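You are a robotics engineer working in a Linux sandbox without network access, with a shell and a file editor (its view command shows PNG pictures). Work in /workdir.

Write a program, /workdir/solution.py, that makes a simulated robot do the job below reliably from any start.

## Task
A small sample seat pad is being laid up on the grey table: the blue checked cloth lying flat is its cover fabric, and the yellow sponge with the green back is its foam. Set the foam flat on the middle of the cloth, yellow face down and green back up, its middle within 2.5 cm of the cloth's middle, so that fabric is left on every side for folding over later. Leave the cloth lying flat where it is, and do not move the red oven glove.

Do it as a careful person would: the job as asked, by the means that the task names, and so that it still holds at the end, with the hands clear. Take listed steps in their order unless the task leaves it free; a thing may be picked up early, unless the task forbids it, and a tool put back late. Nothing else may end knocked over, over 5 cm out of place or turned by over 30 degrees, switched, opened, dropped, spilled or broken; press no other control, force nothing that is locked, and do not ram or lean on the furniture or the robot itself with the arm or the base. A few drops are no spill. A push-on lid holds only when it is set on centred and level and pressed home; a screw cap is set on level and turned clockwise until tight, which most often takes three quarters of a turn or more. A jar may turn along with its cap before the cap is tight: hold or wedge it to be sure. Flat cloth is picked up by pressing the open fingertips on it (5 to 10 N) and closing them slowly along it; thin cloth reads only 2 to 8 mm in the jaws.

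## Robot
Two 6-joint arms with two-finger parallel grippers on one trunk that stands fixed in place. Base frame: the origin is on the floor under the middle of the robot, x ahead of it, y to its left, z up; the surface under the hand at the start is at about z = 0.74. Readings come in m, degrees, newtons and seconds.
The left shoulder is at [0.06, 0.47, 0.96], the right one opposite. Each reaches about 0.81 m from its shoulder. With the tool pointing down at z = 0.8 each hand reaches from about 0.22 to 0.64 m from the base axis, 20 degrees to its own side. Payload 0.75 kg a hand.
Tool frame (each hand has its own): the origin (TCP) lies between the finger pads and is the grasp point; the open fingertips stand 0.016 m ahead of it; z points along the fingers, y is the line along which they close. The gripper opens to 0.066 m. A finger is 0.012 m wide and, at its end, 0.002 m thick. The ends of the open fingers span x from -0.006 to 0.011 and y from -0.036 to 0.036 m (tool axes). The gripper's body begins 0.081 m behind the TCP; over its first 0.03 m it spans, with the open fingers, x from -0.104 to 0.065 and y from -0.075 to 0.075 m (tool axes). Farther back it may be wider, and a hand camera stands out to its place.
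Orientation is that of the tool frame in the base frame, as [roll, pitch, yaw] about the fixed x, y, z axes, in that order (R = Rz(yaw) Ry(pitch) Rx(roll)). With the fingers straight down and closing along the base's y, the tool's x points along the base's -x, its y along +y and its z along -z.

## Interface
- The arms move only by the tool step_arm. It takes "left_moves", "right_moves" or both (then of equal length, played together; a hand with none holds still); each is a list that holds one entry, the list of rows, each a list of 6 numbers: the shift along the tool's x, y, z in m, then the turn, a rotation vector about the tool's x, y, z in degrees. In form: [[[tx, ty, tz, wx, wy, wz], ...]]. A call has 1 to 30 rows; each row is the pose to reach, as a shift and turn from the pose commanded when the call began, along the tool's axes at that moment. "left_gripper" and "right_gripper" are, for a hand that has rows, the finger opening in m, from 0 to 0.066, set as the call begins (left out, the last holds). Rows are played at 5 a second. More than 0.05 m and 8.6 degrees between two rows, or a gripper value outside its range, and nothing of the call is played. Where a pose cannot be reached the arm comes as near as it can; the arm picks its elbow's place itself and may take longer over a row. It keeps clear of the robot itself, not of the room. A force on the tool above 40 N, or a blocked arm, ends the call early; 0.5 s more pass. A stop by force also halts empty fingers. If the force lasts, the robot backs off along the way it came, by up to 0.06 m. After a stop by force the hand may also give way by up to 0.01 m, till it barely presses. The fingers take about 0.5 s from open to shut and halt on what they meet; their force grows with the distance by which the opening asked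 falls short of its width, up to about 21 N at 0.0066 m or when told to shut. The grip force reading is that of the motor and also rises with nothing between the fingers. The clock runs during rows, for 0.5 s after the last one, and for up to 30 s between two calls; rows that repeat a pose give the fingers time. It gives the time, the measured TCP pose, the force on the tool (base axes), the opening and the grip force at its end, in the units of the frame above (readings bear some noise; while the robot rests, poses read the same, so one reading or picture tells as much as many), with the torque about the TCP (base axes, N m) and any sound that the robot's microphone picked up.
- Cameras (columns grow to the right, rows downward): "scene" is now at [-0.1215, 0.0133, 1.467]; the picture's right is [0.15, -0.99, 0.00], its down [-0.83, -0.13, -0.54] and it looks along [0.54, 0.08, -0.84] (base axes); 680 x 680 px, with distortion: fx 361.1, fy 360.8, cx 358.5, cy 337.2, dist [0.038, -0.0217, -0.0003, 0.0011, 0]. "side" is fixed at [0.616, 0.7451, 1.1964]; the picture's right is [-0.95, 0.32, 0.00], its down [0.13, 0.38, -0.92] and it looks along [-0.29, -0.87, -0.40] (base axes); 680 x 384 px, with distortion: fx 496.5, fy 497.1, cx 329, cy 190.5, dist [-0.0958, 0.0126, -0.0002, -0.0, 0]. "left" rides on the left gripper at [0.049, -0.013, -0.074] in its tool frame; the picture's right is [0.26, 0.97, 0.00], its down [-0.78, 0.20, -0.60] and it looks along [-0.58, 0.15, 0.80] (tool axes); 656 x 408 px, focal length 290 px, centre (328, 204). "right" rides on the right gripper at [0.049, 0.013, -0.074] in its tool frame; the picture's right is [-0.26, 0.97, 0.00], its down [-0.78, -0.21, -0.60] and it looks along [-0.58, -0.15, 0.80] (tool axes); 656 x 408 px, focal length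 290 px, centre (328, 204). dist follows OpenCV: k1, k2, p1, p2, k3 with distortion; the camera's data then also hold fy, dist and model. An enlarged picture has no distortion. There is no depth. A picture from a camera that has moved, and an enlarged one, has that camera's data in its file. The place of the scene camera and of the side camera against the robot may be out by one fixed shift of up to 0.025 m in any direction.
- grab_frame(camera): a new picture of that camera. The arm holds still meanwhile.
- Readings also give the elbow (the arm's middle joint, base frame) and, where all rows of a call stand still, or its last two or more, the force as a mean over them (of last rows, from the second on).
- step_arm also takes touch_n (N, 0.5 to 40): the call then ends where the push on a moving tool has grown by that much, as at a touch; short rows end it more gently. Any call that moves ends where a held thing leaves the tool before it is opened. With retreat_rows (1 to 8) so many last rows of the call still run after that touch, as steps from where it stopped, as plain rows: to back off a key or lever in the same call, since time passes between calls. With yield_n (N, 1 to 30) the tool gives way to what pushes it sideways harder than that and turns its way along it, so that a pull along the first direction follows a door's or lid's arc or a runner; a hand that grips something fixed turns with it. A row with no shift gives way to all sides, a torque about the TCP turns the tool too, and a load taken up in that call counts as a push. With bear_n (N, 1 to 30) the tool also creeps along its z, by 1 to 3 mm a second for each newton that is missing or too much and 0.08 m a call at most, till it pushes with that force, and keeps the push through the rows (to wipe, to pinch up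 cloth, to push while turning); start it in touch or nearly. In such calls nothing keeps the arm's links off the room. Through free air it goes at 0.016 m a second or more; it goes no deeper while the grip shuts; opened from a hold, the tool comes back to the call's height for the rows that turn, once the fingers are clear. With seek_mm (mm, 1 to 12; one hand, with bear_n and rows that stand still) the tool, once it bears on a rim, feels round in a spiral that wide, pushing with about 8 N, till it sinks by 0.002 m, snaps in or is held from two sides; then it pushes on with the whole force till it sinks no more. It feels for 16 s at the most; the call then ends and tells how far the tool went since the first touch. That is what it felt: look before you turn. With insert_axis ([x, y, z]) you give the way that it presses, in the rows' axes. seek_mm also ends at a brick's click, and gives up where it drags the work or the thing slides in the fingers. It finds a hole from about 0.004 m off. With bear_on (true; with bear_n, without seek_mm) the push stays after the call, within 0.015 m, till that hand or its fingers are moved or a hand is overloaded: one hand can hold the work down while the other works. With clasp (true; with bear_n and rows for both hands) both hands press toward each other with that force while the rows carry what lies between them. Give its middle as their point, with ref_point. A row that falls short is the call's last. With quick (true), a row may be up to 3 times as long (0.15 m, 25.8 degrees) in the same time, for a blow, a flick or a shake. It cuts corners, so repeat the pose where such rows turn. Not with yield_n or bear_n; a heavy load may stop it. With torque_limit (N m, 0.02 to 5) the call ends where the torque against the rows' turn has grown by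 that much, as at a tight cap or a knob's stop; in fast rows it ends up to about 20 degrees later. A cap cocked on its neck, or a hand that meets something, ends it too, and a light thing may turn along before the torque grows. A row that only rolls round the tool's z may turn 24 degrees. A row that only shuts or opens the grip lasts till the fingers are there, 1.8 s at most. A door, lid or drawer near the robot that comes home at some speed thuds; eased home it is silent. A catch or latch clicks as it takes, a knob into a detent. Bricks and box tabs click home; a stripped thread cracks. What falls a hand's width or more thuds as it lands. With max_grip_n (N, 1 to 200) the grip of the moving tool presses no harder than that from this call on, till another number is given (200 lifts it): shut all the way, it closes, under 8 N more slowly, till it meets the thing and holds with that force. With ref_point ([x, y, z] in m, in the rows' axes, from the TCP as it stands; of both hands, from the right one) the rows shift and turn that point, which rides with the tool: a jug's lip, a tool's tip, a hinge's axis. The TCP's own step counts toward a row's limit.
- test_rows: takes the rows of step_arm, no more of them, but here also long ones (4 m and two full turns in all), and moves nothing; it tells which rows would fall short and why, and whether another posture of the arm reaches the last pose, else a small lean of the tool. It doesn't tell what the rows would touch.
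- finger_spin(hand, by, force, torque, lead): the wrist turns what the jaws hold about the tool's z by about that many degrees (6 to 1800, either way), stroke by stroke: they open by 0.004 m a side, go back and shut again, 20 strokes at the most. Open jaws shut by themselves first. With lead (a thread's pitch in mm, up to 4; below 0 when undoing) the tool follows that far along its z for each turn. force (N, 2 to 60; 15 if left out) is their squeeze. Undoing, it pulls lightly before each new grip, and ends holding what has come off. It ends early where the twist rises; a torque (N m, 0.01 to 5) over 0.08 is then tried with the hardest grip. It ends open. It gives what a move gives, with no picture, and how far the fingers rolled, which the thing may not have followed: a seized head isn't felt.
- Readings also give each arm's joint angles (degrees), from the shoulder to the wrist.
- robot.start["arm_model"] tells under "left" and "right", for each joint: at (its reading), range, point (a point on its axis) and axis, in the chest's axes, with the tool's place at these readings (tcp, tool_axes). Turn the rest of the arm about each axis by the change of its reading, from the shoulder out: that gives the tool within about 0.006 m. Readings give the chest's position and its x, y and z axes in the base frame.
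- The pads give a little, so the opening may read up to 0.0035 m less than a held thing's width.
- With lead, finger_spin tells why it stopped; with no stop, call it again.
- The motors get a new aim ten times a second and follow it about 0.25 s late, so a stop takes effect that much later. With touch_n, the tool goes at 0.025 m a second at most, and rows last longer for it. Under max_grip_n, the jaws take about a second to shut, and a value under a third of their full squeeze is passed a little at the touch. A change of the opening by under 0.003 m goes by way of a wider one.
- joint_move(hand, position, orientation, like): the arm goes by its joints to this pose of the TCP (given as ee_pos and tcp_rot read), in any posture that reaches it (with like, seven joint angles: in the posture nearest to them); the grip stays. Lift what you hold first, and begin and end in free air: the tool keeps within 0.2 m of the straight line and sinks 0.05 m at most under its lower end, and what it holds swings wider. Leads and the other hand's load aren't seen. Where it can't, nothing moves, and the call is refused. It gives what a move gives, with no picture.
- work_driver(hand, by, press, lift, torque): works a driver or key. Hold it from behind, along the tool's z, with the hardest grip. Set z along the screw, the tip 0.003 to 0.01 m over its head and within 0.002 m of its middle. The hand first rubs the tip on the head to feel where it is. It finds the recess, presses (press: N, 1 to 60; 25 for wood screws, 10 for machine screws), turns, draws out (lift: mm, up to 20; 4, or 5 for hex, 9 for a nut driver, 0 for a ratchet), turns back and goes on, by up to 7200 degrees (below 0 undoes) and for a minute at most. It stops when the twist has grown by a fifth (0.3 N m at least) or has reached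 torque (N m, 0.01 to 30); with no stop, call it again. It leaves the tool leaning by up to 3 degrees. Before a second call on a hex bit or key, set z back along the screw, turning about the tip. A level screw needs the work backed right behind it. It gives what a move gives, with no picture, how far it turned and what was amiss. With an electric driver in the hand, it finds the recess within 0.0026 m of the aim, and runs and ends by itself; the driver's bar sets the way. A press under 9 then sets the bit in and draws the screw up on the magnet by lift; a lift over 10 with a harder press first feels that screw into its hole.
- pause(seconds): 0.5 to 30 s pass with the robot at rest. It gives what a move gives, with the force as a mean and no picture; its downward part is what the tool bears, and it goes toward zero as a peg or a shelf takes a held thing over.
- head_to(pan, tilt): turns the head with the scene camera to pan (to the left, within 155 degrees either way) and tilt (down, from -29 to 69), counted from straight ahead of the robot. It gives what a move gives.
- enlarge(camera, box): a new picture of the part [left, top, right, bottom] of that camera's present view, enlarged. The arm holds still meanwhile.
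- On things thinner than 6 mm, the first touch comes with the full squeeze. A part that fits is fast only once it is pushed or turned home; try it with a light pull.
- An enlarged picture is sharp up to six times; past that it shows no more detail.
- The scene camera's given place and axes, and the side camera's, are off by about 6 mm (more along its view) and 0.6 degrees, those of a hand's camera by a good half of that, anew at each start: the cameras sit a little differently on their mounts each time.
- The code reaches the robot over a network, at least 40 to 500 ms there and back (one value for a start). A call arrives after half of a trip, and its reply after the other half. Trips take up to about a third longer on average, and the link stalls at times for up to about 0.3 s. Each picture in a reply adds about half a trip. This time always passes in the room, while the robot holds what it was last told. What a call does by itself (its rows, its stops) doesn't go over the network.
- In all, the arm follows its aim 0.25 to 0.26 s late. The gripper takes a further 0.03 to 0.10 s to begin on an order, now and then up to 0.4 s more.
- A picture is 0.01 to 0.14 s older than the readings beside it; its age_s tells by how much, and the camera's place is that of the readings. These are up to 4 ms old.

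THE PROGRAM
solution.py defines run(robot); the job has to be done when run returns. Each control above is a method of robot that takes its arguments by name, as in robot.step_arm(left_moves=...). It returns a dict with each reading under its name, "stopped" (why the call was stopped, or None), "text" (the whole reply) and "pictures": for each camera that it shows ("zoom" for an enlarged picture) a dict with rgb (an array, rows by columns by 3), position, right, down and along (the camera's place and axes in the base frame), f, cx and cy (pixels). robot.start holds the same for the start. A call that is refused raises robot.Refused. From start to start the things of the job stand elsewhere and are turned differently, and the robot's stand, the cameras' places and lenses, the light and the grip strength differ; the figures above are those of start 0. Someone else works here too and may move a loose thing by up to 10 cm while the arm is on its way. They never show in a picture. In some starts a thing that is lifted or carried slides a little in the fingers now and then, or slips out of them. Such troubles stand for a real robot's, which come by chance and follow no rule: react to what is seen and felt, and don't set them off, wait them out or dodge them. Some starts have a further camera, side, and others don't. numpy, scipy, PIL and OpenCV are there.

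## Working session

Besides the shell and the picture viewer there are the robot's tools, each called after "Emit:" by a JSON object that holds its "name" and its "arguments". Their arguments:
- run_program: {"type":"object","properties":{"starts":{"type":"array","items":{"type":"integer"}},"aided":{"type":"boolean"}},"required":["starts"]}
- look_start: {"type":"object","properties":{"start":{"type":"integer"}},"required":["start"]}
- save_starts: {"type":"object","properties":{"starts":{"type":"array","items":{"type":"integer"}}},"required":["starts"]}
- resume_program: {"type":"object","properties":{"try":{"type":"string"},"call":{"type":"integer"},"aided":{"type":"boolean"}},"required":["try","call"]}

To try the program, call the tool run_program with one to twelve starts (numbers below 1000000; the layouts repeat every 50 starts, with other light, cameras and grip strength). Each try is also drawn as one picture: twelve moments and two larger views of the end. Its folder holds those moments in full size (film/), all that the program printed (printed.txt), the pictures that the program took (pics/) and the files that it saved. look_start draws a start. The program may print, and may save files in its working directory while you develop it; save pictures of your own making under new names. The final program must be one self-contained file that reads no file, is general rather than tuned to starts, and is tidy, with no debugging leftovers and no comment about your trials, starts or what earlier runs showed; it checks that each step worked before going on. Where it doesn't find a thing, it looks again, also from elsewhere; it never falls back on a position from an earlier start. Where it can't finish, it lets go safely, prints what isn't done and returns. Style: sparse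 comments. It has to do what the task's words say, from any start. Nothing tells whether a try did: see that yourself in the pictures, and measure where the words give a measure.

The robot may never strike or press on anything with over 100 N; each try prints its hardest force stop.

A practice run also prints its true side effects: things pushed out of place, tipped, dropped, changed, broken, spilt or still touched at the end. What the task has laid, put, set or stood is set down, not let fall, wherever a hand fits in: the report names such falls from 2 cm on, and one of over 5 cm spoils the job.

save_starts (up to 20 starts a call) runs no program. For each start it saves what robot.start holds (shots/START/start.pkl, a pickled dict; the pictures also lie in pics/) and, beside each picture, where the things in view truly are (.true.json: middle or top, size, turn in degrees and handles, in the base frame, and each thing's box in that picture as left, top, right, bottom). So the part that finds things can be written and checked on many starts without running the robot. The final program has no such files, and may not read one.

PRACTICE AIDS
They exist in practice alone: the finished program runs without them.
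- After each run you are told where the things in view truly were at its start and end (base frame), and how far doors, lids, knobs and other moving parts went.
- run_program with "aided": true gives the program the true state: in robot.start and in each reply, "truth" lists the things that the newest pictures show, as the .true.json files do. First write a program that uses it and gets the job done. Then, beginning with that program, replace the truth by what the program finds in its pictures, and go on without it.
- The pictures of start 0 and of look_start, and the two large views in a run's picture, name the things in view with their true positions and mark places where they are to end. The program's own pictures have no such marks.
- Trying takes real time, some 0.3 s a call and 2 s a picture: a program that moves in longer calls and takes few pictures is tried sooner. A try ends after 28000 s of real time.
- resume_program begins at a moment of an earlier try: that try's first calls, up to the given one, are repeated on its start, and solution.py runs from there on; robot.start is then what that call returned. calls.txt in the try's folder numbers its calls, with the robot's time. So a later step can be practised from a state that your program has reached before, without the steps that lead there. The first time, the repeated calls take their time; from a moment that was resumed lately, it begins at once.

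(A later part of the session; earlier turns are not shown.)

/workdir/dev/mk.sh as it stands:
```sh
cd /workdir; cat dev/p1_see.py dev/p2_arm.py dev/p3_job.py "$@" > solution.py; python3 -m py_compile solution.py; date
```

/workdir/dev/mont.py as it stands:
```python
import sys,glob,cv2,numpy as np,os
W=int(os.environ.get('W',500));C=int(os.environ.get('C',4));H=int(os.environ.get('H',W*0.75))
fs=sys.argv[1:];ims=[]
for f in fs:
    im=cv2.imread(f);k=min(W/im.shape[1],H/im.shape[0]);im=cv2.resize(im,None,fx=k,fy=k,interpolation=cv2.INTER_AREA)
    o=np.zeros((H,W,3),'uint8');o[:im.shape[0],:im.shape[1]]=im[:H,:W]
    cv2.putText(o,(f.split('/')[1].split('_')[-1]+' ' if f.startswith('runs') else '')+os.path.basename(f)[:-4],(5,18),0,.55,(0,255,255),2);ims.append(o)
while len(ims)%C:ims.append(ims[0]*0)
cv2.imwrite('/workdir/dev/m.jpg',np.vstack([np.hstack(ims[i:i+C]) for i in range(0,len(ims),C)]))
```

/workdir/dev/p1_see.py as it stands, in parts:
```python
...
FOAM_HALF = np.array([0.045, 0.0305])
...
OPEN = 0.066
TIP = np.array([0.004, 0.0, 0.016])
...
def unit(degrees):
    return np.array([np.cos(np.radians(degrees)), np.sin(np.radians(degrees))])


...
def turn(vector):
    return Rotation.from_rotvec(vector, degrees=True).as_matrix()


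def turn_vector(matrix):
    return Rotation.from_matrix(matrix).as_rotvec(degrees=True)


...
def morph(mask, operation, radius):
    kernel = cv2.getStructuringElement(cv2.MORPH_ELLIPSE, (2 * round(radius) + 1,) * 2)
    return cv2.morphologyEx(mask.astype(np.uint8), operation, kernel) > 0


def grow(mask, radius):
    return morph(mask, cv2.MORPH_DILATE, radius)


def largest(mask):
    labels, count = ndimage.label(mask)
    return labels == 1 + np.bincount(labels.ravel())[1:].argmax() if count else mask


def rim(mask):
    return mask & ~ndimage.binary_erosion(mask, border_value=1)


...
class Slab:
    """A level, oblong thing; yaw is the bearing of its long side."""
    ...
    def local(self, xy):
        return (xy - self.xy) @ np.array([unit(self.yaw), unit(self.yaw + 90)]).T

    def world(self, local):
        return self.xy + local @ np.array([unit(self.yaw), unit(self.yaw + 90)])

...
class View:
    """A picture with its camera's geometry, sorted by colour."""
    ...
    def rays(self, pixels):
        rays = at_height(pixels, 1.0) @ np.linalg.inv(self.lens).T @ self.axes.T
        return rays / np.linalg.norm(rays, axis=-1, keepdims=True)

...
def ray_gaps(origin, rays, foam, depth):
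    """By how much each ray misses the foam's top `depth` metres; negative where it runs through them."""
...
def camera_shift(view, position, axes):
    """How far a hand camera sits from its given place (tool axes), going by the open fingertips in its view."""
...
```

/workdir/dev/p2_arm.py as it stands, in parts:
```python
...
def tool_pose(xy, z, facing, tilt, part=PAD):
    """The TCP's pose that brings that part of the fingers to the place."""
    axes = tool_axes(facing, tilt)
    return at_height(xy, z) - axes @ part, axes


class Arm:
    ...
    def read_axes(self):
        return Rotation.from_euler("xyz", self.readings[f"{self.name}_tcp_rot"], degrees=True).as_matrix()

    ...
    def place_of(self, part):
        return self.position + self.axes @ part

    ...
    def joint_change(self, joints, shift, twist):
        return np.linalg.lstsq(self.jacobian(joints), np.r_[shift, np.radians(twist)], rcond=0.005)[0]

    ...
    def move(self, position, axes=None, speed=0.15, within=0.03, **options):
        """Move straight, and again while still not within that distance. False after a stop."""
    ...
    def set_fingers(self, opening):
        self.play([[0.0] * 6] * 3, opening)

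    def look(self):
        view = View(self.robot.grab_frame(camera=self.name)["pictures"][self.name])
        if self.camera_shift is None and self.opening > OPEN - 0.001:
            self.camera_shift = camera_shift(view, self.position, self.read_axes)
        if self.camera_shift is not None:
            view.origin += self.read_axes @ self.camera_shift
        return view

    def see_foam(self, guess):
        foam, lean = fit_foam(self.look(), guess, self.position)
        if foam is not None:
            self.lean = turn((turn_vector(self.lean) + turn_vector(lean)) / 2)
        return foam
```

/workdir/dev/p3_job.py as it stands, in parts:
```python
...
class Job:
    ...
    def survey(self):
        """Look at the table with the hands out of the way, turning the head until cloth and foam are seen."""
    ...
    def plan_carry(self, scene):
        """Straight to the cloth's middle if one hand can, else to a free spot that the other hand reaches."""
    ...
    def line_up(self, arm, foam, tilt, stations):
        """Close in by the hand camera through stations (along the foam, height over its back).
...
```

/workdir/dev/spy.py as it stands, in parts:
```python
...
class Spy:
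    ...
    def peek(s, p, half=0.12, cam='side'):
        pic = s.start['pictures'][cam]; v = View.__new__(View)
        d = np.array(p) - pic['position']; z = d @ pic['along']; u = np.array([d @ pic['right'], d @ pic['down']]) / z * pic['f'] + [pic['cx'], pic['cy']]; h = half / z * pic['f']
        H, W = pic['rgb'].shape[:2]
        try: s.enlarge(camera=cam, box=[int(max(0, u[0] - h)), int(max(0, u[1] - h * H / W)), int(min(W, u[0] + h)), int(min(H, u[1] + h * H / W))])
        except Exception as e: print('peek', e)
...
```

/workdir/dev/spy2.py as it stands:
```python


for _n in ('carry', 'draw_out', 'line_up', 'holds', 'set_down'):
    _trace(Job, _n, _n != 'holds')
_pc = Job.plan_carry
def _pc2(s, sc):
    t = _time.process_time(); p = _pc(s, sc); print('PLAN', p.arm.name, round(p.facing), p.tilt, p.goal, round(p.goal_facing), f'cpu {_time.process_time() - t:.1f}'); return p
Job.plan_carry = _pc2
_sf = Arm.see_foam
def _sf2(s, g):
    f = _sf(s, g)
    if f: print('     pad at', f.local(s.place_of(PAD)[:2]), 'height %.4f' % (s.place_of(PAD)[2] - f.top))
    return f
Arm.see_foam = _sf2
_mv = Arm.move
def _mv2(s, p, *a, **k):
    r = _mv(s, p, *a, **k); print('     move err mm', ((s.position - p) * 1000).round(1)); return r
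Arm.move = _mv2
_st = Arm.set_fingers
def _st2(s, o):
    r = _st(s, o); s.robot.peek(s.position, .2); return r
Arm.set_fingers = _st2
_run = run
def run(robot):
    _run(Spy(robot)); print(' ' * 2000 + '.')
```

View /workdir/dev/m.jpg

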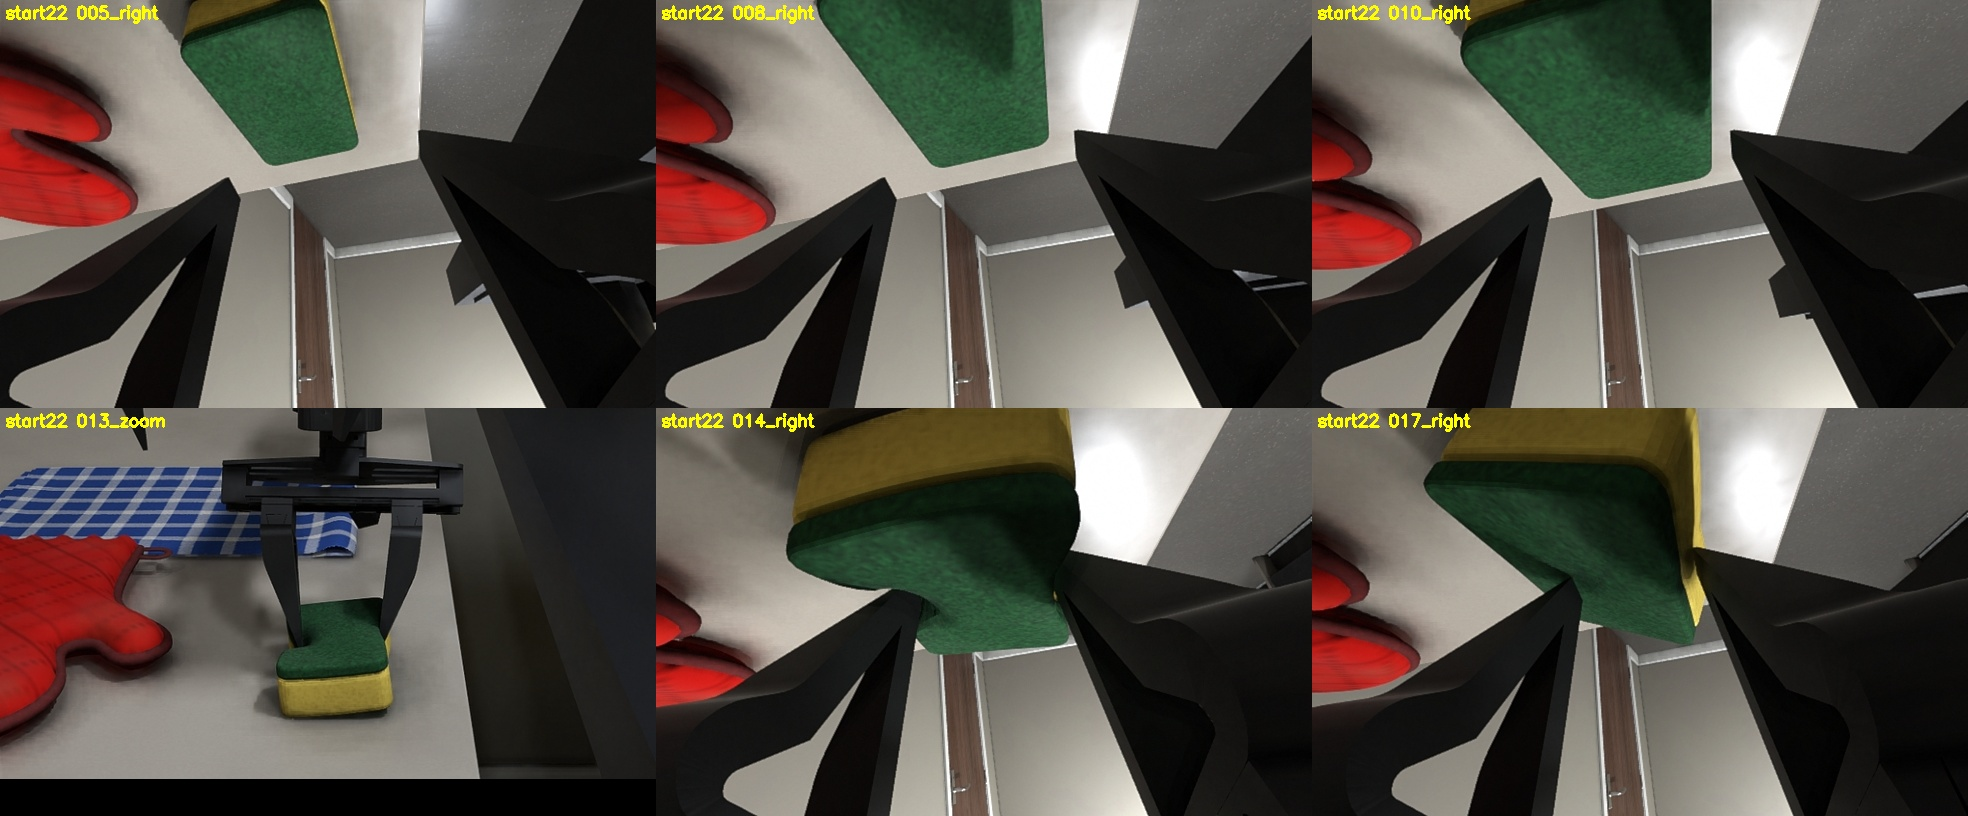

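```bash
cd /workdir && cat > dev/t3.py <<'EOF'
import sys,glob,pickle,re
exec(open('dev/p1_see.py').read())
np.set_printoptions(precision=4,suppress=True,linewidth=200)
for run in sys.argv[1:]:
    fs=[f for f in sorted(glob.glob(run+'/c0*_*.pkl')) if 'left' in f or 'right' in f]
    log=open(run+'/printed.txt').read(); first=log.index('RES'); last=int(re.findall(r'#(\d+) grab',log[:first])[-1])
    fs=[f for f in fs if int(f.split('/c')[-1][:3])<last]
    data=[];sh=None
    for f in fs:
        d=pickle.load(open(f,'rb'));h=f.split('_')[-1][:-4];v=View(d['pictures'][h]);p=np.array(d[h+'_ee_pos']);R=Rotation.from_euler('xyz',d[h+'_tcp_rot'],degrees=True).as_matrix()
        if sh is None: sh=camera_shift(v,p,R)
        v.origin+=R@sh
        green = ndimage.binary_fill_holes(v.green);whole = morph(green | v.yellow, cv2.MORPH_CLOSE, 3);whole = ndimage.binary_fill_holes(largest(grow(whole, 5)) & whole)
        fing=grow(morph(v.dark,cv2.MORPH_OPEN,3),8)
        data.append((v,p,[v.rays(np.argwhere(rim(m)&~fing)[::6,::-1]) for m in (green&whole,whole)]))
    def res(q):
        global FOAM_CORNER
        FOAM_CORNER=q[8]/1000
        foam=Slab(q[:2]/1000,q[2],q[4:6]/1000,q[3]/1000);L=turn([q[9],q[10],0])
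        return np.concatenate([ray_gaps(p+L@(v.origin-p),r@L.T,foam,dp/1000) for v,p,rr in data for r,dp in zip(rr,q[6:8])])*1000
    p=data[-1][1]
    r=least_squares(res,[p[0]*1000,p[1]*1000,90,775,47,32,7,31,8,0,0],loss='soft_l1',f_scale=.5,max_nfev=40)
    print(run,len(fs),r.x.round(1),'ratio',(r.x[4]/r.x[5]).round(3),np.median(abs(r.fun)).round(2))
EOF
python3 dev/t3.py runs/009_*;  Q=runs/009_start22/pics; ls $Q | grep png | tail -30 | tr '\n' ' '
```

```text
runs/009_start0 6 [294.1  31.3  87.8 771.2  47.5  32.1   1.5  20.6   8.6  -1.3   1.3] ratio 1.478 0.17
runs/009_start15 10 [298.4 230.2  89.2 770.   46.4  31.4   9.1  65.2   7.1  -2.6   1.1] ratio 1.478 0.2
runs/009_start22 6 [317.9 117.4  91.  778.9  49.7  32.5   0.7  29.1  13.3  -1.9  -4.1] ratio 1.529 0.25
runs/009_start9 7 [318.  162.1  90.9 772.4  47.3  32.5   2.4  32.2   8.4   2.7   0.2] ratio 1.457 0.15
047_right.png 049_right.png 052_right.png 054_right.png 056_right.png 058_right.png 062_right.png 064_right.png 066_right.png 069_right.png 071_right.png 073_right.png 077_right.png 079_right.png 081_right.png 084_right.png 086_right.png 088_right.png 092_right.png 094_right.png 096_right.png 098_right.png 101_right.png 103_right.png 107_right.png 109_right.png 111_right.png 114_right.png 116_right.png 118_right.png 
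```

```bash
cd /workdir && Q=runs/009_start22/pics; P=runs/009_start9/pics; W=492 H=306 C=4 python3 dev/mont.py $Q/081_right.png $Q/084_right.png $Q/086_right.png $Q/088_right.png $P/084_left.png $P/087_left.png $P/089_left.png $P/091_left.png $P/017_left.png $P/020_left.png $P/022_left.png $P/107_left.png
```

```text
(no output)
```

View /workdir/dev/m.jpg

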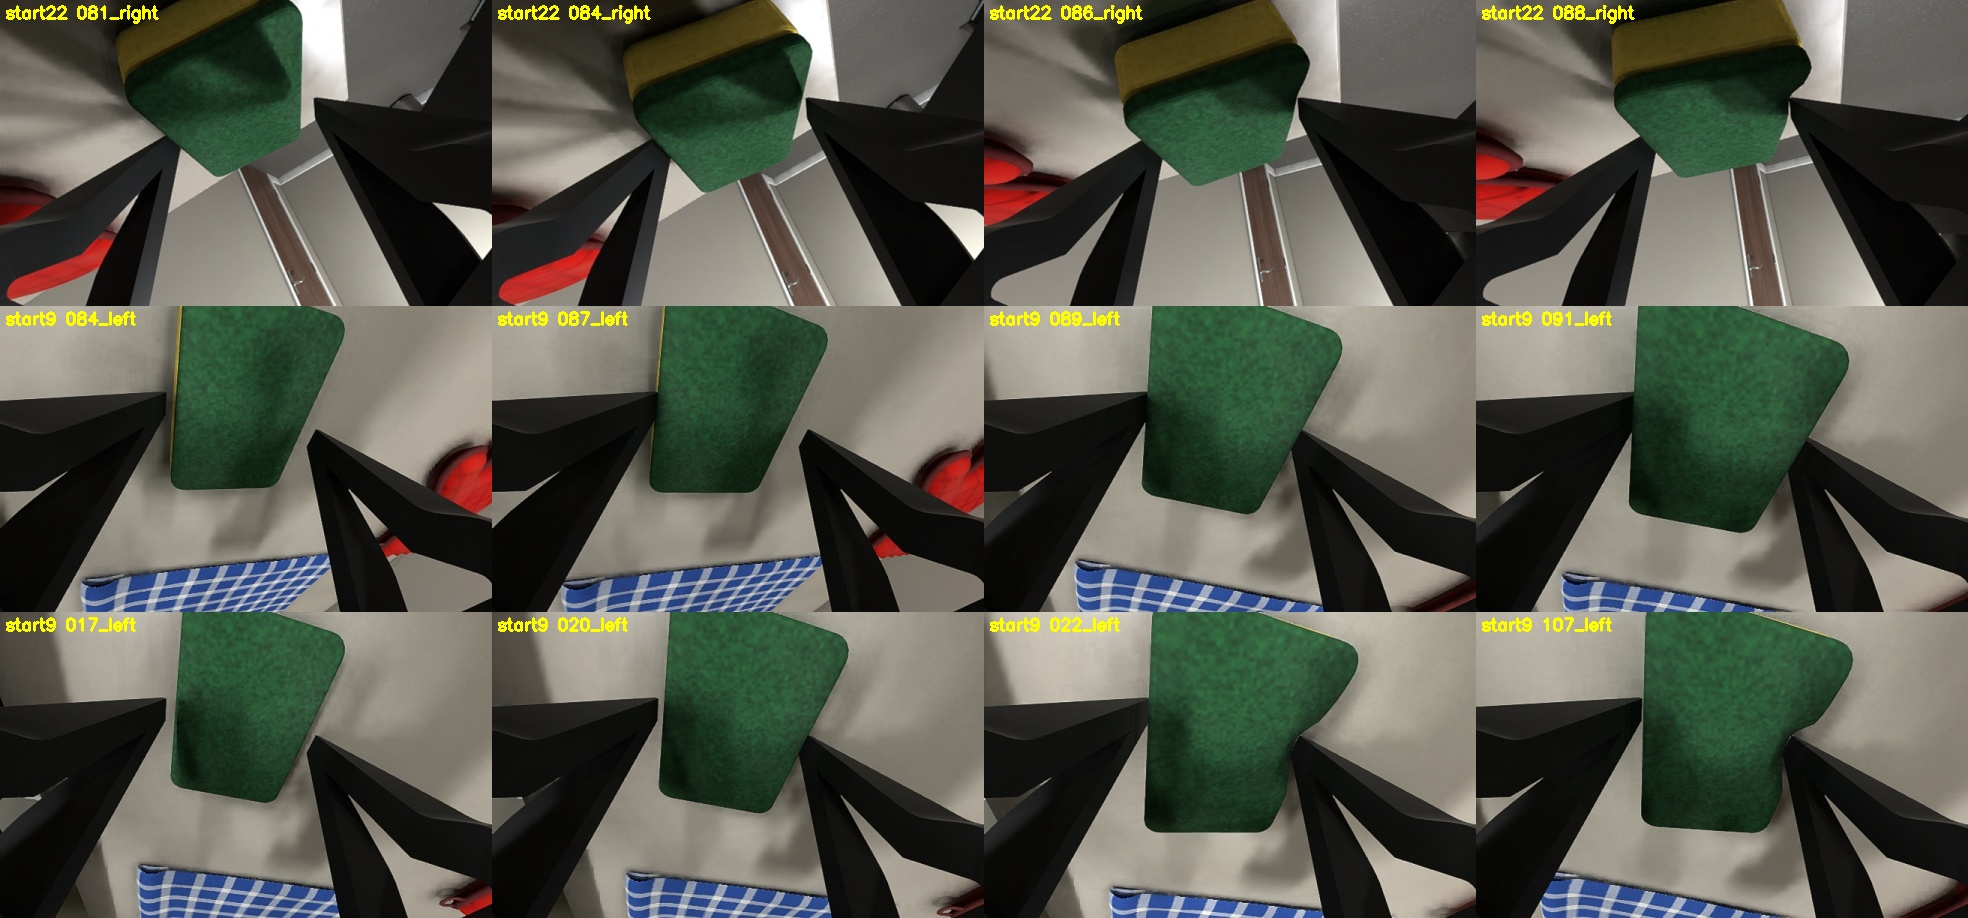

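```bash
cd /workdir && sed -i 's/^FOAM_HALF = .*/FOAM_HALF = np.array([0.0475, 0.0323])/; s/^FOAM_THICK = .*/FOAM_THICK = 0.032/; s/^FOAM_BACK = .*/FOAM_BACK = 0.006/; s/^FOAM_CORNER = .*/FOAM_CORNER = 0.009/' dev/p1_see.py
python3 - <<'EOF'
s=open('/workdir/dev/spy2.py').read()
s=s.replace("_st = Arm.set_fingers","""_rw, _pl = Arm.rows, Arm.play
def _rw2(s, p, a, sp):
    l = s.lag.copy(); j = s.joints; r = _rw(s, p, a, sp); s._t = (p, a, l, s.lag.copy(), j); return r
def _pl2(s, *a, **k):
    t = s.__dict__.pop('_t', None); r = _pl(s, *a, **k)
    if t and r: print('LAG', *np.degrees(np.r_[t[2], t[3], s.joints - t[4], s.joint_change(s.joints, s.position - t[0], turn_vector(s.axes @ t[1].T))]).round(3))
    return r
Arm.rows, Arm.play = _rw2, _pl2
_st = Arm.set_fingers""")
s=s.replace("' ' * 2000","' ' * 2600")
open('/workdir/dev/spy2.py','w').write(s)
EOF
cat > dev/e6.py <<'EOF'


def run(robot):
    robot = Spy(robot)
    job = Job(robot)
    scene = job.survey()
    plan = job.plan_carry(scene)
    arm, tilt = plan.arm, plan.tilt
    foam = replace(scene.foam, yaw=plan.facing)
    foam = job.line_up(arm, foam, tilt, [(0.01 + 0.001 * tilt, 0.085)])
    S = lambda: (np.array(robot.truth['sponge']['centre']), robot.truth['sponge']['top_z'])
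    for off in (0, 0.0025, -0.0025, 0.004, -0.004):
        for h in (0.04, 0.022, 0.014):
            arm.move(*tool_pose(foam.world([0, off]), foam.top + h, foam.yaw, tilt), speed=0.06)
            foam = arm.see_foam(foam) or foam
        o = f"seen {foam.local(arm.place_of(TIP)[:2])[1]*1000:.1f} top {foam.top:.4f} x{S()[0][0]}"
        for y in (off, -np.sign(off) * 0.006, 0):
            arm.move(*tool_pose(foam.world([0, y]), foam.top - 0.008, foam.yaw, tilt), speed=0.03)
            arm.look()
            o += f" | read {foam.local(arm.place_of(TIP)[:2])[1]*1000:.1f} x{S()[0][0]} top {S()[1]}"
            if not off: break
        print('RES straight', off, o)
    print(' ' * 2600 + '.')
EOF
sh dev/mk.sh dev/spy.py dev/spy2.py dev/e6.py
```

```text
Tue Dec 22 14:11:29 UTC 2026
```

Emit:
{"name": "run_program", "arguments": {"starts": [0,15,22,9], "aided": true}}

```text
start 0: the program ran to its end; ended at 69 s after 63 calls; force stops 0; side effects: sponge was dropped, not set down; picture: runs/010_start0/film.png
truly, at the start (base frame, m): sponge middle [0.299, 0.03, 0.756]; staff table top [0.43, -0.225, 0.74], turned 90.0 degrees; tea towel middle [0.37, -0.152, 0.743], its own corners [[0.537, -0.266, 0.741], [0.535, -0.261, 0.743], [0.528, -0.262, 0.744], [0.524, -0.262, 0.746]], 26% lying open; oven glove middle [0.568, 0.08, 0.754], turned 90.0 degrees
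truly, at the end (base frame, m): sponge middle [0.238, 0.02, 0.756]; staff table top [0.43, -0.225, 0.74], turned 90.0 degrees; tea towel middle [0.37, -0.152, 0.743], its own corners [[0.537, -0.266, 0.741], [0.535, -0.261, 0.743], [0.528, -0.262, 0.744], [0.524, -0.262, 0.746]], 26% lying open; oven glove middle [0.568, 0.08, 0.754], turned 90.0 degrees
                                                                                                                                                                                                                                                                                                                                                                                                                                                                                                                                                                                                                                                                                                                                                                                                                                                                                                                                                                                                                                                                                                                                                                                                                                                                                                                                                                                                                                                                                                                                                                                                                                                                                                                                                                                                                                                                                                                                                                                                                                                                                                                        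                                                                                                                                                                                                                                                                                                                                                                                                                                                                          .

start 15: the program ran to its end; ended at 75 s after 67 calls; force stops 0; side effects: sponge tipped; picture: runs/010_start15/film.png
truly, at the start (base frame, m): sponge middle [0.305, 0.228, 0.756]; staff table top [0.43, -0.175, 0.74], turned 90.0 degrees; tea towel middle [0.37, -0.102, 0.743], its own corners [[0.537, -0.216, 0.741], [0.535, -0.211, 0.743], [0.529, -0.212, 0.744], [0.524, -0.212, 0.746]], 26% lying open; oven glove middle [0.66, 0.179, 0.754], turned 91.0 degrees
truly, at the end (base frame, m): sponge middle [0.317, 0.231, 0.773]; staff table top [0.43, -0.175, 0.74], turned 90.0 degrees; tea towel middle [0.37, -0.102, 0.743], its own corners [[0.537, -0.216, 0.741], [0.535, -0.211, 0.743], [0.529, -0.212, 0.744], [0.524, -0.212, 0.746]], 26% lying open; oven glove middle [0.66, 0.179, 0.754], turned 91.0 degrees
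                                                                                                                                                                                                                                                                                                                                                                                                                                                                                                                                                                                                                                                                                                                                                                                                                                                                                                                                                                                                                                                                                                                                                                                                                                                                                                                                                                                                                                                                                                                                                                                                                                                                                                                                                                                                                                                                                                                                                                                                                                                                                                                                                                                                                                                                                                                                                                                                                                                                                                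                                                                                                  .

start 22: the program ran to its end; ended at 55 s after 65 calls; force stops 0; side effects: sponge is still touched; picture: runs/010_start22/film.png
truly, at the start (base frame, m): sponge middle [0.308, 0.126, 0.756]; staff table top [0.53, -0.275, 0.74], turned 90.0 degrees; tea towel middle [0.47, -0.202, 0.743], its own corners [[0.637, -0.316, 0.741], [0.635, -0.311, 0.743], [0.628, -0.312, 0.744], [0.624, -0.312, 0.746]], 26% lying open; oven glove middle [0.509, 0.079, 0.754], turned 90.0 degrees
truly, at the end (base frame, m): sponge middle [0.302, 0.124, 1.035]; staff table top [0.53, -0.275, 0.74], turned 90.0 degrees; oven glove middle [0.509, 0.079, 0.754], turned 90.0 degrees
                                                                                                                                                                                                                                                                                                                                                                                                                                                                                                                                                                                                                                                                                                                                                                                                                                                                                                                                                                                                                                                                                                                                                                                                                                                                                                                                                                                                                                                                                                                                                                                                                                                  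                                                                                                                                                                                                                                                                                                                                                                                                                                                                                                                                                                                                                                                                                                                                                                                                                                                                                                                                                .

start 9: the program ran to its end; ended at 63 s after 63 calls; force stops 0; side effects: sponge tipped; picture: runs/010_start9/film.png
truly, at the start (base frame, m): sponge middle [0.32, 0.162, 0.756]; staff table top [0.48, -0.225, 0.74], turned 90.0 degrees; tea towel middle [0.42, -0.152, 0.743], its own corners [[0.587, -0.266, 0.741], [0.585, -0.261, 0.743], [0.578, -0.262, 0.744], [0.574, -0.262, 0.746]], 26% lying open; oven glove middle [0.674, 0.129, 0.754], turned 90.0 degrees
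truly, at the end (base frame, m): sponge middle [0.327, 0.161, 0.773]; staff table top [0.48, -0.225, 0.74], turned 90.0 degrees; tea towel middle [0.42, -0.152, 0.743], its own corners [[0.587, -0.266, 0.741], [0.585, -0.261, 0.743], [0.578, -0.262, 0.744], [0.574, -0.262, 0.746]], 26% lying open; oven glove middle [0.674, 0.129, 0.754], turned 90.0 degrees
                                                                                                                                                                                                                                                                                                                                                                                                                                                                                                                                                                                                                                                                                                                                                                                                                                                                                                                                                                                                                                                                                                                                                                                                                                                                                                                                                                                                                                                                                                                                                                                                                                                                                                                                                                                                                                                                                                                                                                                                                                                                                                                      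                                                                                                                                                                                                                                                                                                                                                                                                                                                                            .
```

```bash
cd /workdir; for d in runs/010_*; do echo $d; grep 'RES\|PLAN' $d/printed.txt; done; cat > dev/lag.py <<'EOF'
import sys,numpy as np
np.set_printoptions(precision=2,suppress=True,linewidth=200)
for r in sys.argv[1:]:
    d=np.array([l.split()[1:] for l in open(r+'/printed.txt') if l.startswith('LAG')],float).reshape(-1,4,6)
    dl=d[:,1]-d[:,0];e=d[:,3];k=(dl*e).sum(0)/(dl*dl).sum(0)
    print(r,len(d),'true lag',abs(d[:,1]).max(0)*(1-k),'rms',e.std(0),'res',(e-k*dl).std(0))
EOF
python3 dev/lag.py runs/010_*
```

```text
runs/010_start0
PLAN right 271 0 [ 0.3596 -0.1547] 271 cpu 0.0
RES straight 0 seen 0.2 top 0.7710 x0.299 | read -0.9 x0.298 top 0.772
RES straight 0.0025 seen 4.0 top 0.8002 x0.292 | read 2.5 x0.294 top 0.783 | read -6.4 x0.283 top 0.789 | read 2.1 x0.29 top 0.794
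RES straight -0.0025 seen 4.3 top 0.8271 x0.273 | read -4.7 x0.263 top 0.816 | read 8.1 x0.277 top 0.822 | read -0.4 x0.266 top 0.815
RES straight 0.004 seen 4.7 top 0.8593 x0.272 | read 2.8 x0.271 top 0.845 | read -6.8 x0.262 top 0.85 | read 2.1 x0.271 top 0.855
RES straight -0.004 seen 4.5 top 0.8878 x0.251 | read -4.8 x0.244 top 0.875 | read 6.5 x0.238 top 0.772 | read -0.6 x0.238 top 0.772
runs/010_start15
PLAN left 90 30 [ 0.3715 -0.1081] 90 cpu 0.0
RES straight 0 seen 0.8 top 0.7683 x0.305 | read -0.7 x0.306 top 0.772
RES straight 0.0025 seen 1.9 top 0.7685 x0.306 | read 2.0 x0.309 top 0.782 | read -5.1 x0.318 top 0.805 | read -0.7 x0.318 top 0.805
RES straight -0.0025 seen -4.3 top 0.7980 x0.318 | read -2.1 x0.318 top 0.805 | read 4.1 x0.317 top 0.805 | read 1.8 x0.317 top 0.805
RES straight 0.004 seen 2.2 top 0.8000 x0.317 | read 1.1 x0.318 top 0.805 | read -6.6 x0.322 top 0.806 | read -1.4 x0.318 top 0.805
RES straight -0.004 seen -6.0 top 0.8015 x0.318 | read -3.1 x0.318 top 0.805 | read 4.6 x0.315 top 0.805 | read 1.5 x0.317 top 0.805
runs/010_start22
PLAN right 270 30 [ 0.45   -0.1863] 271 cpu 0.0
RES straight 0 seen 0.4 top 0.7778 x0.308 | read 0.3 x0.308 top 0.772
RES straight 0.0025 seen 0.3 top 0.7775 x0.308 | read 2.1 x0.309 top 0.772 | read -6.9 x0.301 top 0.772 | read 0.9 x0.308 top 0.777
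RES straight -0.0025 seen -0.7 top 0.8838 x0.305 | read -2.3 x0.304 top 0.896 | read 6.2 x0.312 top 0.887 | read 0.2 x0.306 top 0.883
RES straight 0.004 seen -0.4 top 0.9856 x0.313 | read 3.9 x0.318 top 0.997 | read -4.6 x0.309 top 0.983 | read -1.3 x0.313 top 0.995
RES straight -0.004 seen -0.4 top 1.0635 x0.301 | read -2.2 x0.3 top 1.071 | read 4.5 x0.306 top 1.067 | read 0.8 x0.302 top 1.058
runs/010_start9
PLAN left 89 0 [0.31 0.06] 90 cpu 2.5
RES straight 0 seen -1.3 top 0.7729 x0.32 | read 0.2 x0.32 top 0.772
RES straight 0.0025 seen 2.6 top 0.7725 x0.314 | read 1.9 x0.315 top 0.778 | read -7.4 x0.329 top 0.805 | read 1.7 x0.328 top 0.805
RES straight -0.0025 seen -4.6 top 0.8032 x0.328 | read -2.2 x0.328 top 0.805 | read 7.2 x0.324 top 0.806 | read -1.0 x0.328 top 0.805
RES straight 0.004 seen 2.3 top 0.8032 x0.328 | read 2.9 x0.328 top 0.805 | read -5.4 x0.332 top 0.806 | read -1.2 x0.329 top 0.805
RES straight -0.004 seen -4.4 top 0.8043 x0.328 | read -4.2 x0.328 top 0.805 | read 7.1 x0.322 top 0.806 | read -1.4 x0.327 top 0.805
runs/010_start0 30 true lag [0.11 1.2  0.61 0.14 0.32 0.17] rms [0.11 0.49 0.63 0.36 0.43 0.27] res [0.07 0.36 0.59 0.22 0.42 0.21]
runs/010_start15 32 true lag [0.22 0.78 0.49 0.23 0.23 0.14] rms [0.25 0.38 0.19 0.64 0.26 0.72] res [0.23 0.21 0.18 0.64 0.26 0.7 ]
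runs/010_start22 31 true lag [0.15 1.23 0.49 0.16 0.21 0.2 ] rms [0.07 0.6  0.75 0.4  0.55 0.31] res [0.07 0.51 0.75 0.35 0.55 0.29]
runs/010_start9 30 true lag [0.17 1.1  0.39 0.16 0.21 0.21] rms [0.12 0.24 0.24 0.36 0.33 0.33] res [0.12 0.2  0.2  0.25 0.32 0.31]
```

```bash
cd /workdir && sed -i 's/JOINT_LAG = np.radians(.*/JOINT_LAG = np.radians([0.12, 1.0, 0.45, 0.16, 0.21, 0.18])/' dev/p2_arm.py
cat > dev/e7.py <<'EOF'


def run(robot):
    robot = Spy(robot)
    job = Job(robot)
    scene = job.survey()
    plan = job.plan_carry(scene)
    arm, tilt = plan.arm, plan.tilt
    foam = replace(scene.foam, yaw=plan.facing)
    side = -1 if arm.name == 'right' else 1
    def S():
        t = robot.truth['sponge']; return f"{t['centre']} top {t['top_z']} w{arm.opening} g{job.readings[arm.name + '_gripper_force']}"
    def pose(d, h, dx=0):
        facing = foam.yaw + 45 * side
        return tool_pose(foam.world(FOAM_HALF * [1, side]) - d * unit(facing) + [dx, 0], foam.top + h, facing, tilt, TIP)
    for d, close in ((0.021, 0.034), (0.021, 0.024), (0.021, 0.012), (0.016, 0.012)):
        for h in (0.07, 0.025):
            arm.move(*pose(d, h), speed=0.15)
            foam = arm.see_foam(foam) or foam
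        arm.move(*pose(d, -0.023), speed=0.04); o = S(); arm.look()
        arm.set_fingers(close); o += ' | ' + S(); arm.look()
        arm.move(*pose(d, -0.005), speed=0.04) or arm.move(*pose(d, -0.005), speed=0.04); o += ' | ' + S()
        arm.move(*pose(d, -0.005, 0.04), speed=0.1); arm.move(*pose(d, -0.005), speed=0.1); robot.pause(seconds=3); arm.look(); o += ' | ' + S(); robot.peek(arm.position, .15)
        arm.move(*pose(d, -0.024), speed=0.04); arm.set_fingers(OPEN); o += ' | ' + S()
        print('RES', d, close, o)
    print(' ' * 2600 + '.')
EOF
sh dev/mk.sh dev/spy.py dev/spy2.py dev/e7.py
```

```text
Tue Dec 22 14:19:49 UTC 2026
```

Emit:
{"name": "run_program", "arguments": {"starts": [0,15,9], "aided": true}}

```text
start 0: the program ran to its end; ended at 101 s after 75 calls; force stops 0; side effects: none; picture: runs/011_start0/film.png
truly, at the start (base frame, m): sponge middle [0.299, 0.03, 0.756]; staff table top [0.43, -0.225, 0.74], turned 90.0 degrees; tea towel middle [0.37, -0.152, 0.743], its own corners [[0.537, -0.266, 0.741], [0.535, -0.261, 0.743], [0.528, -0.262, 0.744], [0.524, -0.262, 0.746]], 26% lying open; oven glove middle [0.568, 0.08, 0.754], turned 90.0 degrees
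truly, at the end (base frame, m): sponge middle [0.31, 0.049, 0.756]; staff table top [0.43, -0.225, 0.74], turned 90.0 degrees; tea towel middle [0.37, -0.152, 0.743], its own corners [[0.537, -0.266, 0.741], [0.535, -0.261, 0.743], [0.528, -0.262, 0.744], [0.524, -0.262, 0.746]], 26% lying open; oven glove middle [0.568, 0.08, 0.754], turned 90.0 degrees
                                                                                                                                                                                                                                                                                                                                                                                                                                                                                                                                                                                                                                                                                                                                                                                                                                                                                                                                                                                                                                                                                                                                                                                                                                                                                                                                                                                                                                                                                                                                                                                                                                                                                                                                                                                                                                                                                                                                                                                                                                                                                                                        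                                                                                                                                                                                                                                                                                                                                                                                                                                                                          .

start 15: the program ran to its end; ended at 114 s after 81 calls; force stops 0; side effects: sponge tipped; picture: runs/011_start15/film.png
truly, at the start (base frame, m): sponge middle [0.305, 0.228, 0.756]; staff table top [0.43, -0.175, 0.74], turned 90.0 degrees; tea towel middle [0.37, -0.102, 0.743], its own corners [[0.537, -0.216, 0.741], [0.535, -0.211, 0.743], [0.529, -0.212, 0.744], [0.524, -0.212, 0.746]], 26% lying open; oven glove middle [0.66, 0.179, 0.754], turned 91.0 degrees
truly, at the end (base frame, m): sponge middle [0.327, 0.26, 0.787]; staff table top [0.43, -0.175, 0.74], turned 90.0 degrees; tea towel middle [0.37, -0.102, 0.743], its own corners [[0.537, -0.216, 0.741], [0.535, -0.211, 0.743], [0.529, -0.212, 0.744], [0.524, -0.212, 0.746]], 26% lying open; oven glove middle [0.66, 0.179, 0.754], turned 91.0 degrees
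                                                                                                                                                                                                                                                                                                                                                                                                                                                                                                                                                                                                                                                                                                                                                                                                                                                                                                                                                                                                                                                                                                                                                                                                                                                                                                                                                                                                                                                                                                                                                                                                                                                                                                                                                                                                                                                                                                                                                                                                                                                                                                                                                                                                                                                                                                                                                                                                                                                                                                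                                                                                                  .

start 9: the program ran to its end; ended at 99 s after 76 calls; force stops 0; side effects: none; picture: runs/011_start9/film.png
truly, at the start (base frame, m): sponge middle [0.32, 0.162, 0.756]; staff table top [0.48, -0.225, 0.74], turned 90.0 degrees; tea towel middle [0.42, -0.152, 0.743], its own corners [[0.587, -0.266, 0.741], [0.585, -0.261, 0.743], [0.578, -0.262, 0.744], [0.574, -0.262, 0.746]], 26% lying open; oven glove middle [0.674, 0.129, 0.754], turned 90.0 degrees
truly, at the end (base frame, m): sponge middle [0.333, 0.141, 0.756]; staff table top [0.48, -0.225, 0.74], turned 90.0 degrees; tea towel middle [0.42, -0.152, 0.743], its own corners [[0.587, -0.266, 0.741], [0.585, -0.261, 0.743], [0.578, -0.262, 0.744], [0.574, -0.262, 0.746]], 26% lying open; oven glove middle [0.674, 0.129, 0.754], turned 90.0 degrees
                                                                                                                                                                                                                                                                                                                                                                                                                                                                                                                                                                                                                                                                                                                                                                                                                                                                                                                                                                                                                                                                                                                                                                                                                                                                                                                                                                                                                                                                                              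                                                                                                                                                                                                                                                                                                                                                                                                                                                                                                                                                                                                                                                                                                                                                                                                                                                                                                                                                                                                                                                                                                    .
```

```bash
cd /workdir; for d in runs/011_*; do echo $d; grep 'RES\|PLAN' $d/printed.txt; grep -c 'left the tool' $d/printed.txt; done; ls runs/011_start0/pics | grep png | tr '\n' ' '
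```

```text
runs/011_start0
PLAN right 270 0 [ 0.3598 -0.1547] 271 cpu 0.0
RES 0.021 0.034 [0.299, 0.03, 0.756] top 0.772 w0.0661 g0.0 | [0.298, 0.03, 0.757] top 0.775 w0.0353 g4.0 | [0.301, 0.03, 0.766] top 0.792 w0.0345 g3.2 | [0.301, 0.029, 0.766] top 0.793 w0.0345 g3.5 | [0.302, 0.035, 0.756] top 0.772 w0.0657 g0.1
RES 0.021 0.024 [0.302, 0.035, 0.756] top 0.772 w0.0657 g0.0 | [0.302, 0.033, 0.757] top 0.777 w0.0261 g6.3 | [0.302, 0.033, 0.766] top 0.793 w0.0256 g4.9 | [0.303, 0.033, 0.766] top 0.792 w0.0256 g5.0 | [0.304, 0.038, 0.756] top 0.772 w0.0658 g0.0
RES 0.021 0.012 [0.304, 0.038, 0.756] top 0.772 w0.0658 g0.1 | [0.304, 0.038, 0.757] top 0.776 w0.0162 g13.4 | [0.301, 0.032, 0.764] top 0.787 w0.016 g13.0 | [0.303, 0.034, 0.765] top 0.79 w0.0157 g12.1 | [0.309, 0.044, 0.756] top 0.772 w0.0655 g0.1
RES 0.016 0.012 [0.309, 0.044, 0.756] top 0.772 w0.0655 g0.1 | [0.307, 0.043, 0.757] top 0.775 w0.0149 g10.5 | [0.308, 0.045, 0.771] top 0.791 w0.015 g8.7 | [0.307, 0.043, 0.769] top 0.789 w0.0149 g8.9 | [0.31, 0.049, 0.756] top 0.772 w0.0658 g0.1
0
runs/011_start15
PLAN left 90 30 [ 0.3715 -0.1081] 90 cpu 0.0
RES 0.021 0.034 [0.305, 0.228, 0.756] top 0.772 w0.0659 g0.1 | [0.305, 0.228, 0.756] top 0.772 w0.0339 g0.0 | [0.305, 0.229, 0.757] top 0.774 w0.0342 g0.5 | [0.34, 0.245, 0.77] top 0.802 w0.0342 g0.3 | [0.327, 0.26, 0.788] top 0.835 w0.0659 g0.1
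RES 0.021 0.024 [0.327, 0.26, 0.788] top 0.835 w0.0659 g0.1 | [0.327, 0.26, 0.788] top 0.835 w0.0236 g0.1 | [0.327, 0.26, 0.788] top 0.835 w0.0236 g0.0 | [0.327, 0.26, 0.787] top 0.835 w0.0236 g0.1 | [0.327, 0.26, 0.787] top 0.835 w0.066 g0.0
RES 0.021 0.012 [0.327, 0.26, 0.787] top 0.835 w0.066 g0.0 | [0.327, 0.26, 0.787] top 0.835 w0.0119 g0.1 | [0.327, 0.26, 0.787] top 0.835 w0.0119 g0.1 | [0.327, 0.26, 0.787] top 0.835 w0.0119 g0.0 | [0.327, 0.26, 0.787] top 0.835 w0.066 g0.2
RES 0.016 0.012 [0.327, 0.26, 0.787] top 0.835 w0.066 g0.0 | [0.327, 0.26, 0.787] top 0.835 w0.0117 g0.0 | [0.327, 0.26, 0.787] top 0.835 w0.0117 g0.0 | [0.327, 0.26, 0.787] top 0.835 w0.0117 g0.1 | [0.327, 0.26, 0.787] top 0.835 w0.0659 g0.1
0
runs/011_start9
PLAN left 89 0 [0.31 0.06] 90 cpu 2.8
RES 0.021 0.034 [0.32, 0.162, 0.756] top 0.772 w0.0661 g0.1 | [0.321, 0.163, 0.756] top 0.772 w0.0354 g2.9 | [0.319, 0.162, 0.766] top 0.788 w0.0349 g3.2 | [0.321, 0.163, 0.768] top 0.79 w0.035 g3.1 | [0.322, 0.158, 0.756] top 0.772 w0.0657 g0.0
RES 0.021 0.024 [0.322, 0.158, 0.756] top 0.772 w0.0657 g0.1 | [0.32, 0.156, 0.757] top 0.774 w0.0397 g2.0 | [0.32, 0.159, 0.766] top 0.79 w0.0248 g5.5 | [0.321, 0.16, 0.766] top 0.791 w0.0248 g5.0 | [0.325, 0.154, 0.756] top 0.772 w0.0656 g0.0
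RES 0.021 0.012 [0.325, 0.154, 0.756] top 0.772 w0.0656 g0.1 | [0.325, 0.155, 0.756] top 0.774 w0.0159 g12.5 | [0.326, 0.153, 0.771] top 0.799 w0.0192 g9.0 | [0.324, 0.159, 0.768] top 0.796 w0.0153 g11.3 | [0.328, 0.147, 0.756] top 0.772 w0.0662 g0.1
RES 0.016 0.012 [0.328, 0.147, 0.756] top 0.772 w0.0662 g0.1 | [0.327, 0.149, 0.757] top 0.777 w0.0143 g7.4 | [0.331, 0.144, 0.767] top 0.794 w0.0156 g3.9 | [0.331, 0.146, 0.765] top 0.792 w0.0136 g6.0 | [0.333, 0.141, 0.756] top 0.772 w0.0657 g0.0
3
000_left.png 000_right.png 000_scene.png 000_side.png 002_scene.png 003_zoom.png 006_right.png 008_right.png 011_right.png 013_zoom.png 014_right.png 021_right.png 022_zoom.png 025_zoom.png 028_right.png 030_right.png 033_right.png 035_zoom.png 036_right.png 043_right.png 044_zoom.png 047_zoom.png 050_right.png 052_right.png 055_right.png 057_zoom.png 058_right.png 065_right.png 066_zoom.png 069_zoom.png 072_right.png 074_right.png 076_right.png 079_zoom.png 080_right.png 087_right.png 088_zoom.png 091_zoom.png 
```

```bash
cd /workdir && P=runs/011_start0/pics; Q=$(ls runs/011_start15/pics/*.png | sed -n '8,11p'); W=492 H=306 C=4 python3 dev/mont.py $P/011_right.png $P/014_right.png $P/021_right.png $P/022_zoom.png $P/043_right.png $P/044_zoom.png $P/066_zoom.png $P/088_zoom.png $Q; grep -v '^$' runs/011_start15/printed.txt | sed 's/ open0.2[0-9]//; s/ C\[.*top0.756//' | cut -c1-200 | grep -v 'LAG\|grab' | sed -n 10,32p
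```

```text
     move err mm [ 3.4  4.9 -4.9]
  = camera_shift [ 0.0003 -0.001  -0.0043]
  = fit_foam (<[0.3024 0.2241] yaw88.5 top0.7724> rv[-0.7  0.7  0. ])
     pad at [0.032  0.0083] height 0.0734
  #6 t10.0 l n3 p[0.2877,0.2568,0.831] r[179.0,29.5,133.9] F[4.7,0.6,7.1] w0.0659 g0.1 | S[0.305,0.228,0.756] yaw90 top0.772 
     move err mm [ 4.9 -3.7 17.7]
  = fit_foam (<[0.3019 0.2249] yaw88.8 top0.7711> rv[-0.7  1.2  0. ])
     pad at [0.0319 0.0153] height 0.0527
  #8 t11.9 l n10 p[0.2855,0.2575,0.8287] r[179.4,29.4,134.4] F[5.3,1.0,6.4] w0.0659 g0.1 | S[0.305,0.228,0.756] yaw90 top0.772 
  #9 t13.3 l n10 p[0.2836,0.2565,0.8274] r[179.5,29.4,134.5] F[4.4,2.6,5.4] w0.0659 g0.1 | S[0.305,0.228,0.756] yaw90 top0.772 
  #10 t14.6 l n9 p[0.282,0.2552,0.8266] r[179.6,29.4,134.5] F[5.8,1.8,4.7] w0.0659 g0.1 | S[0.305,0.228,0.756] yaw90 top0.772 
     move err mm [-0.1 -6.  62.7]
  #12 t16.8 l n3 p[0.2815,0.2555,0.8261] r[179.6,29.3,134.5] F[1.0,2.7,3.0] w0.0339 g0.0 | S[0.305,0.228,0.756] yaw90 top0.772 
  #13 enlarge side | S[0.305,0.228,0.756] yaw90 top0.772 
  #15 t19.1 l n7 p[0.2802,0.255,0.8247] r[179.8,29.1,134.7] F[3.1,2.8,4.4] w0.0339 g0.1 | S[0.305,0.228,0.756] yaw90 top0.772 
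  #16 t21.4 l n7 p[0.2818,0.2575,0.7846] r[179.1,30.6,133.3] F[1.4,-5.2,9.5] w0.0342 g0.5 | S[0.305,0.229,0.757] yaw90 top0.774 
     move err mm [-0.3 -3.7  2.7]
  #17 t23.1 l n4 p[0.3215,0.2609,0.7819] r[179.2,30.3,133.3] F[-10.4,5.4,7.0] w0.0342 g0.3 | S[0.343,0.232,0.757] yaw90 top0.776 
     move err mm [-0.6 -0.3 -0. ]
  #18 t24.6 l n3 p[0.2855,0.2637,0.7817] r[178.3,30.6,132.8] F[8.3,-6.3,-8.6] w0.0342 g0.3 | S[0.34,0.244,0.768] yaw126 top0.799 
     move err mm [ 3.4  2.5 -0.2]
  #19 pause | S[0.34,0.245,0.77] yaw126 top0.802 
  #21 enlarge side | S[0.34,0.245,0.77] yaw127 top0.802 
```

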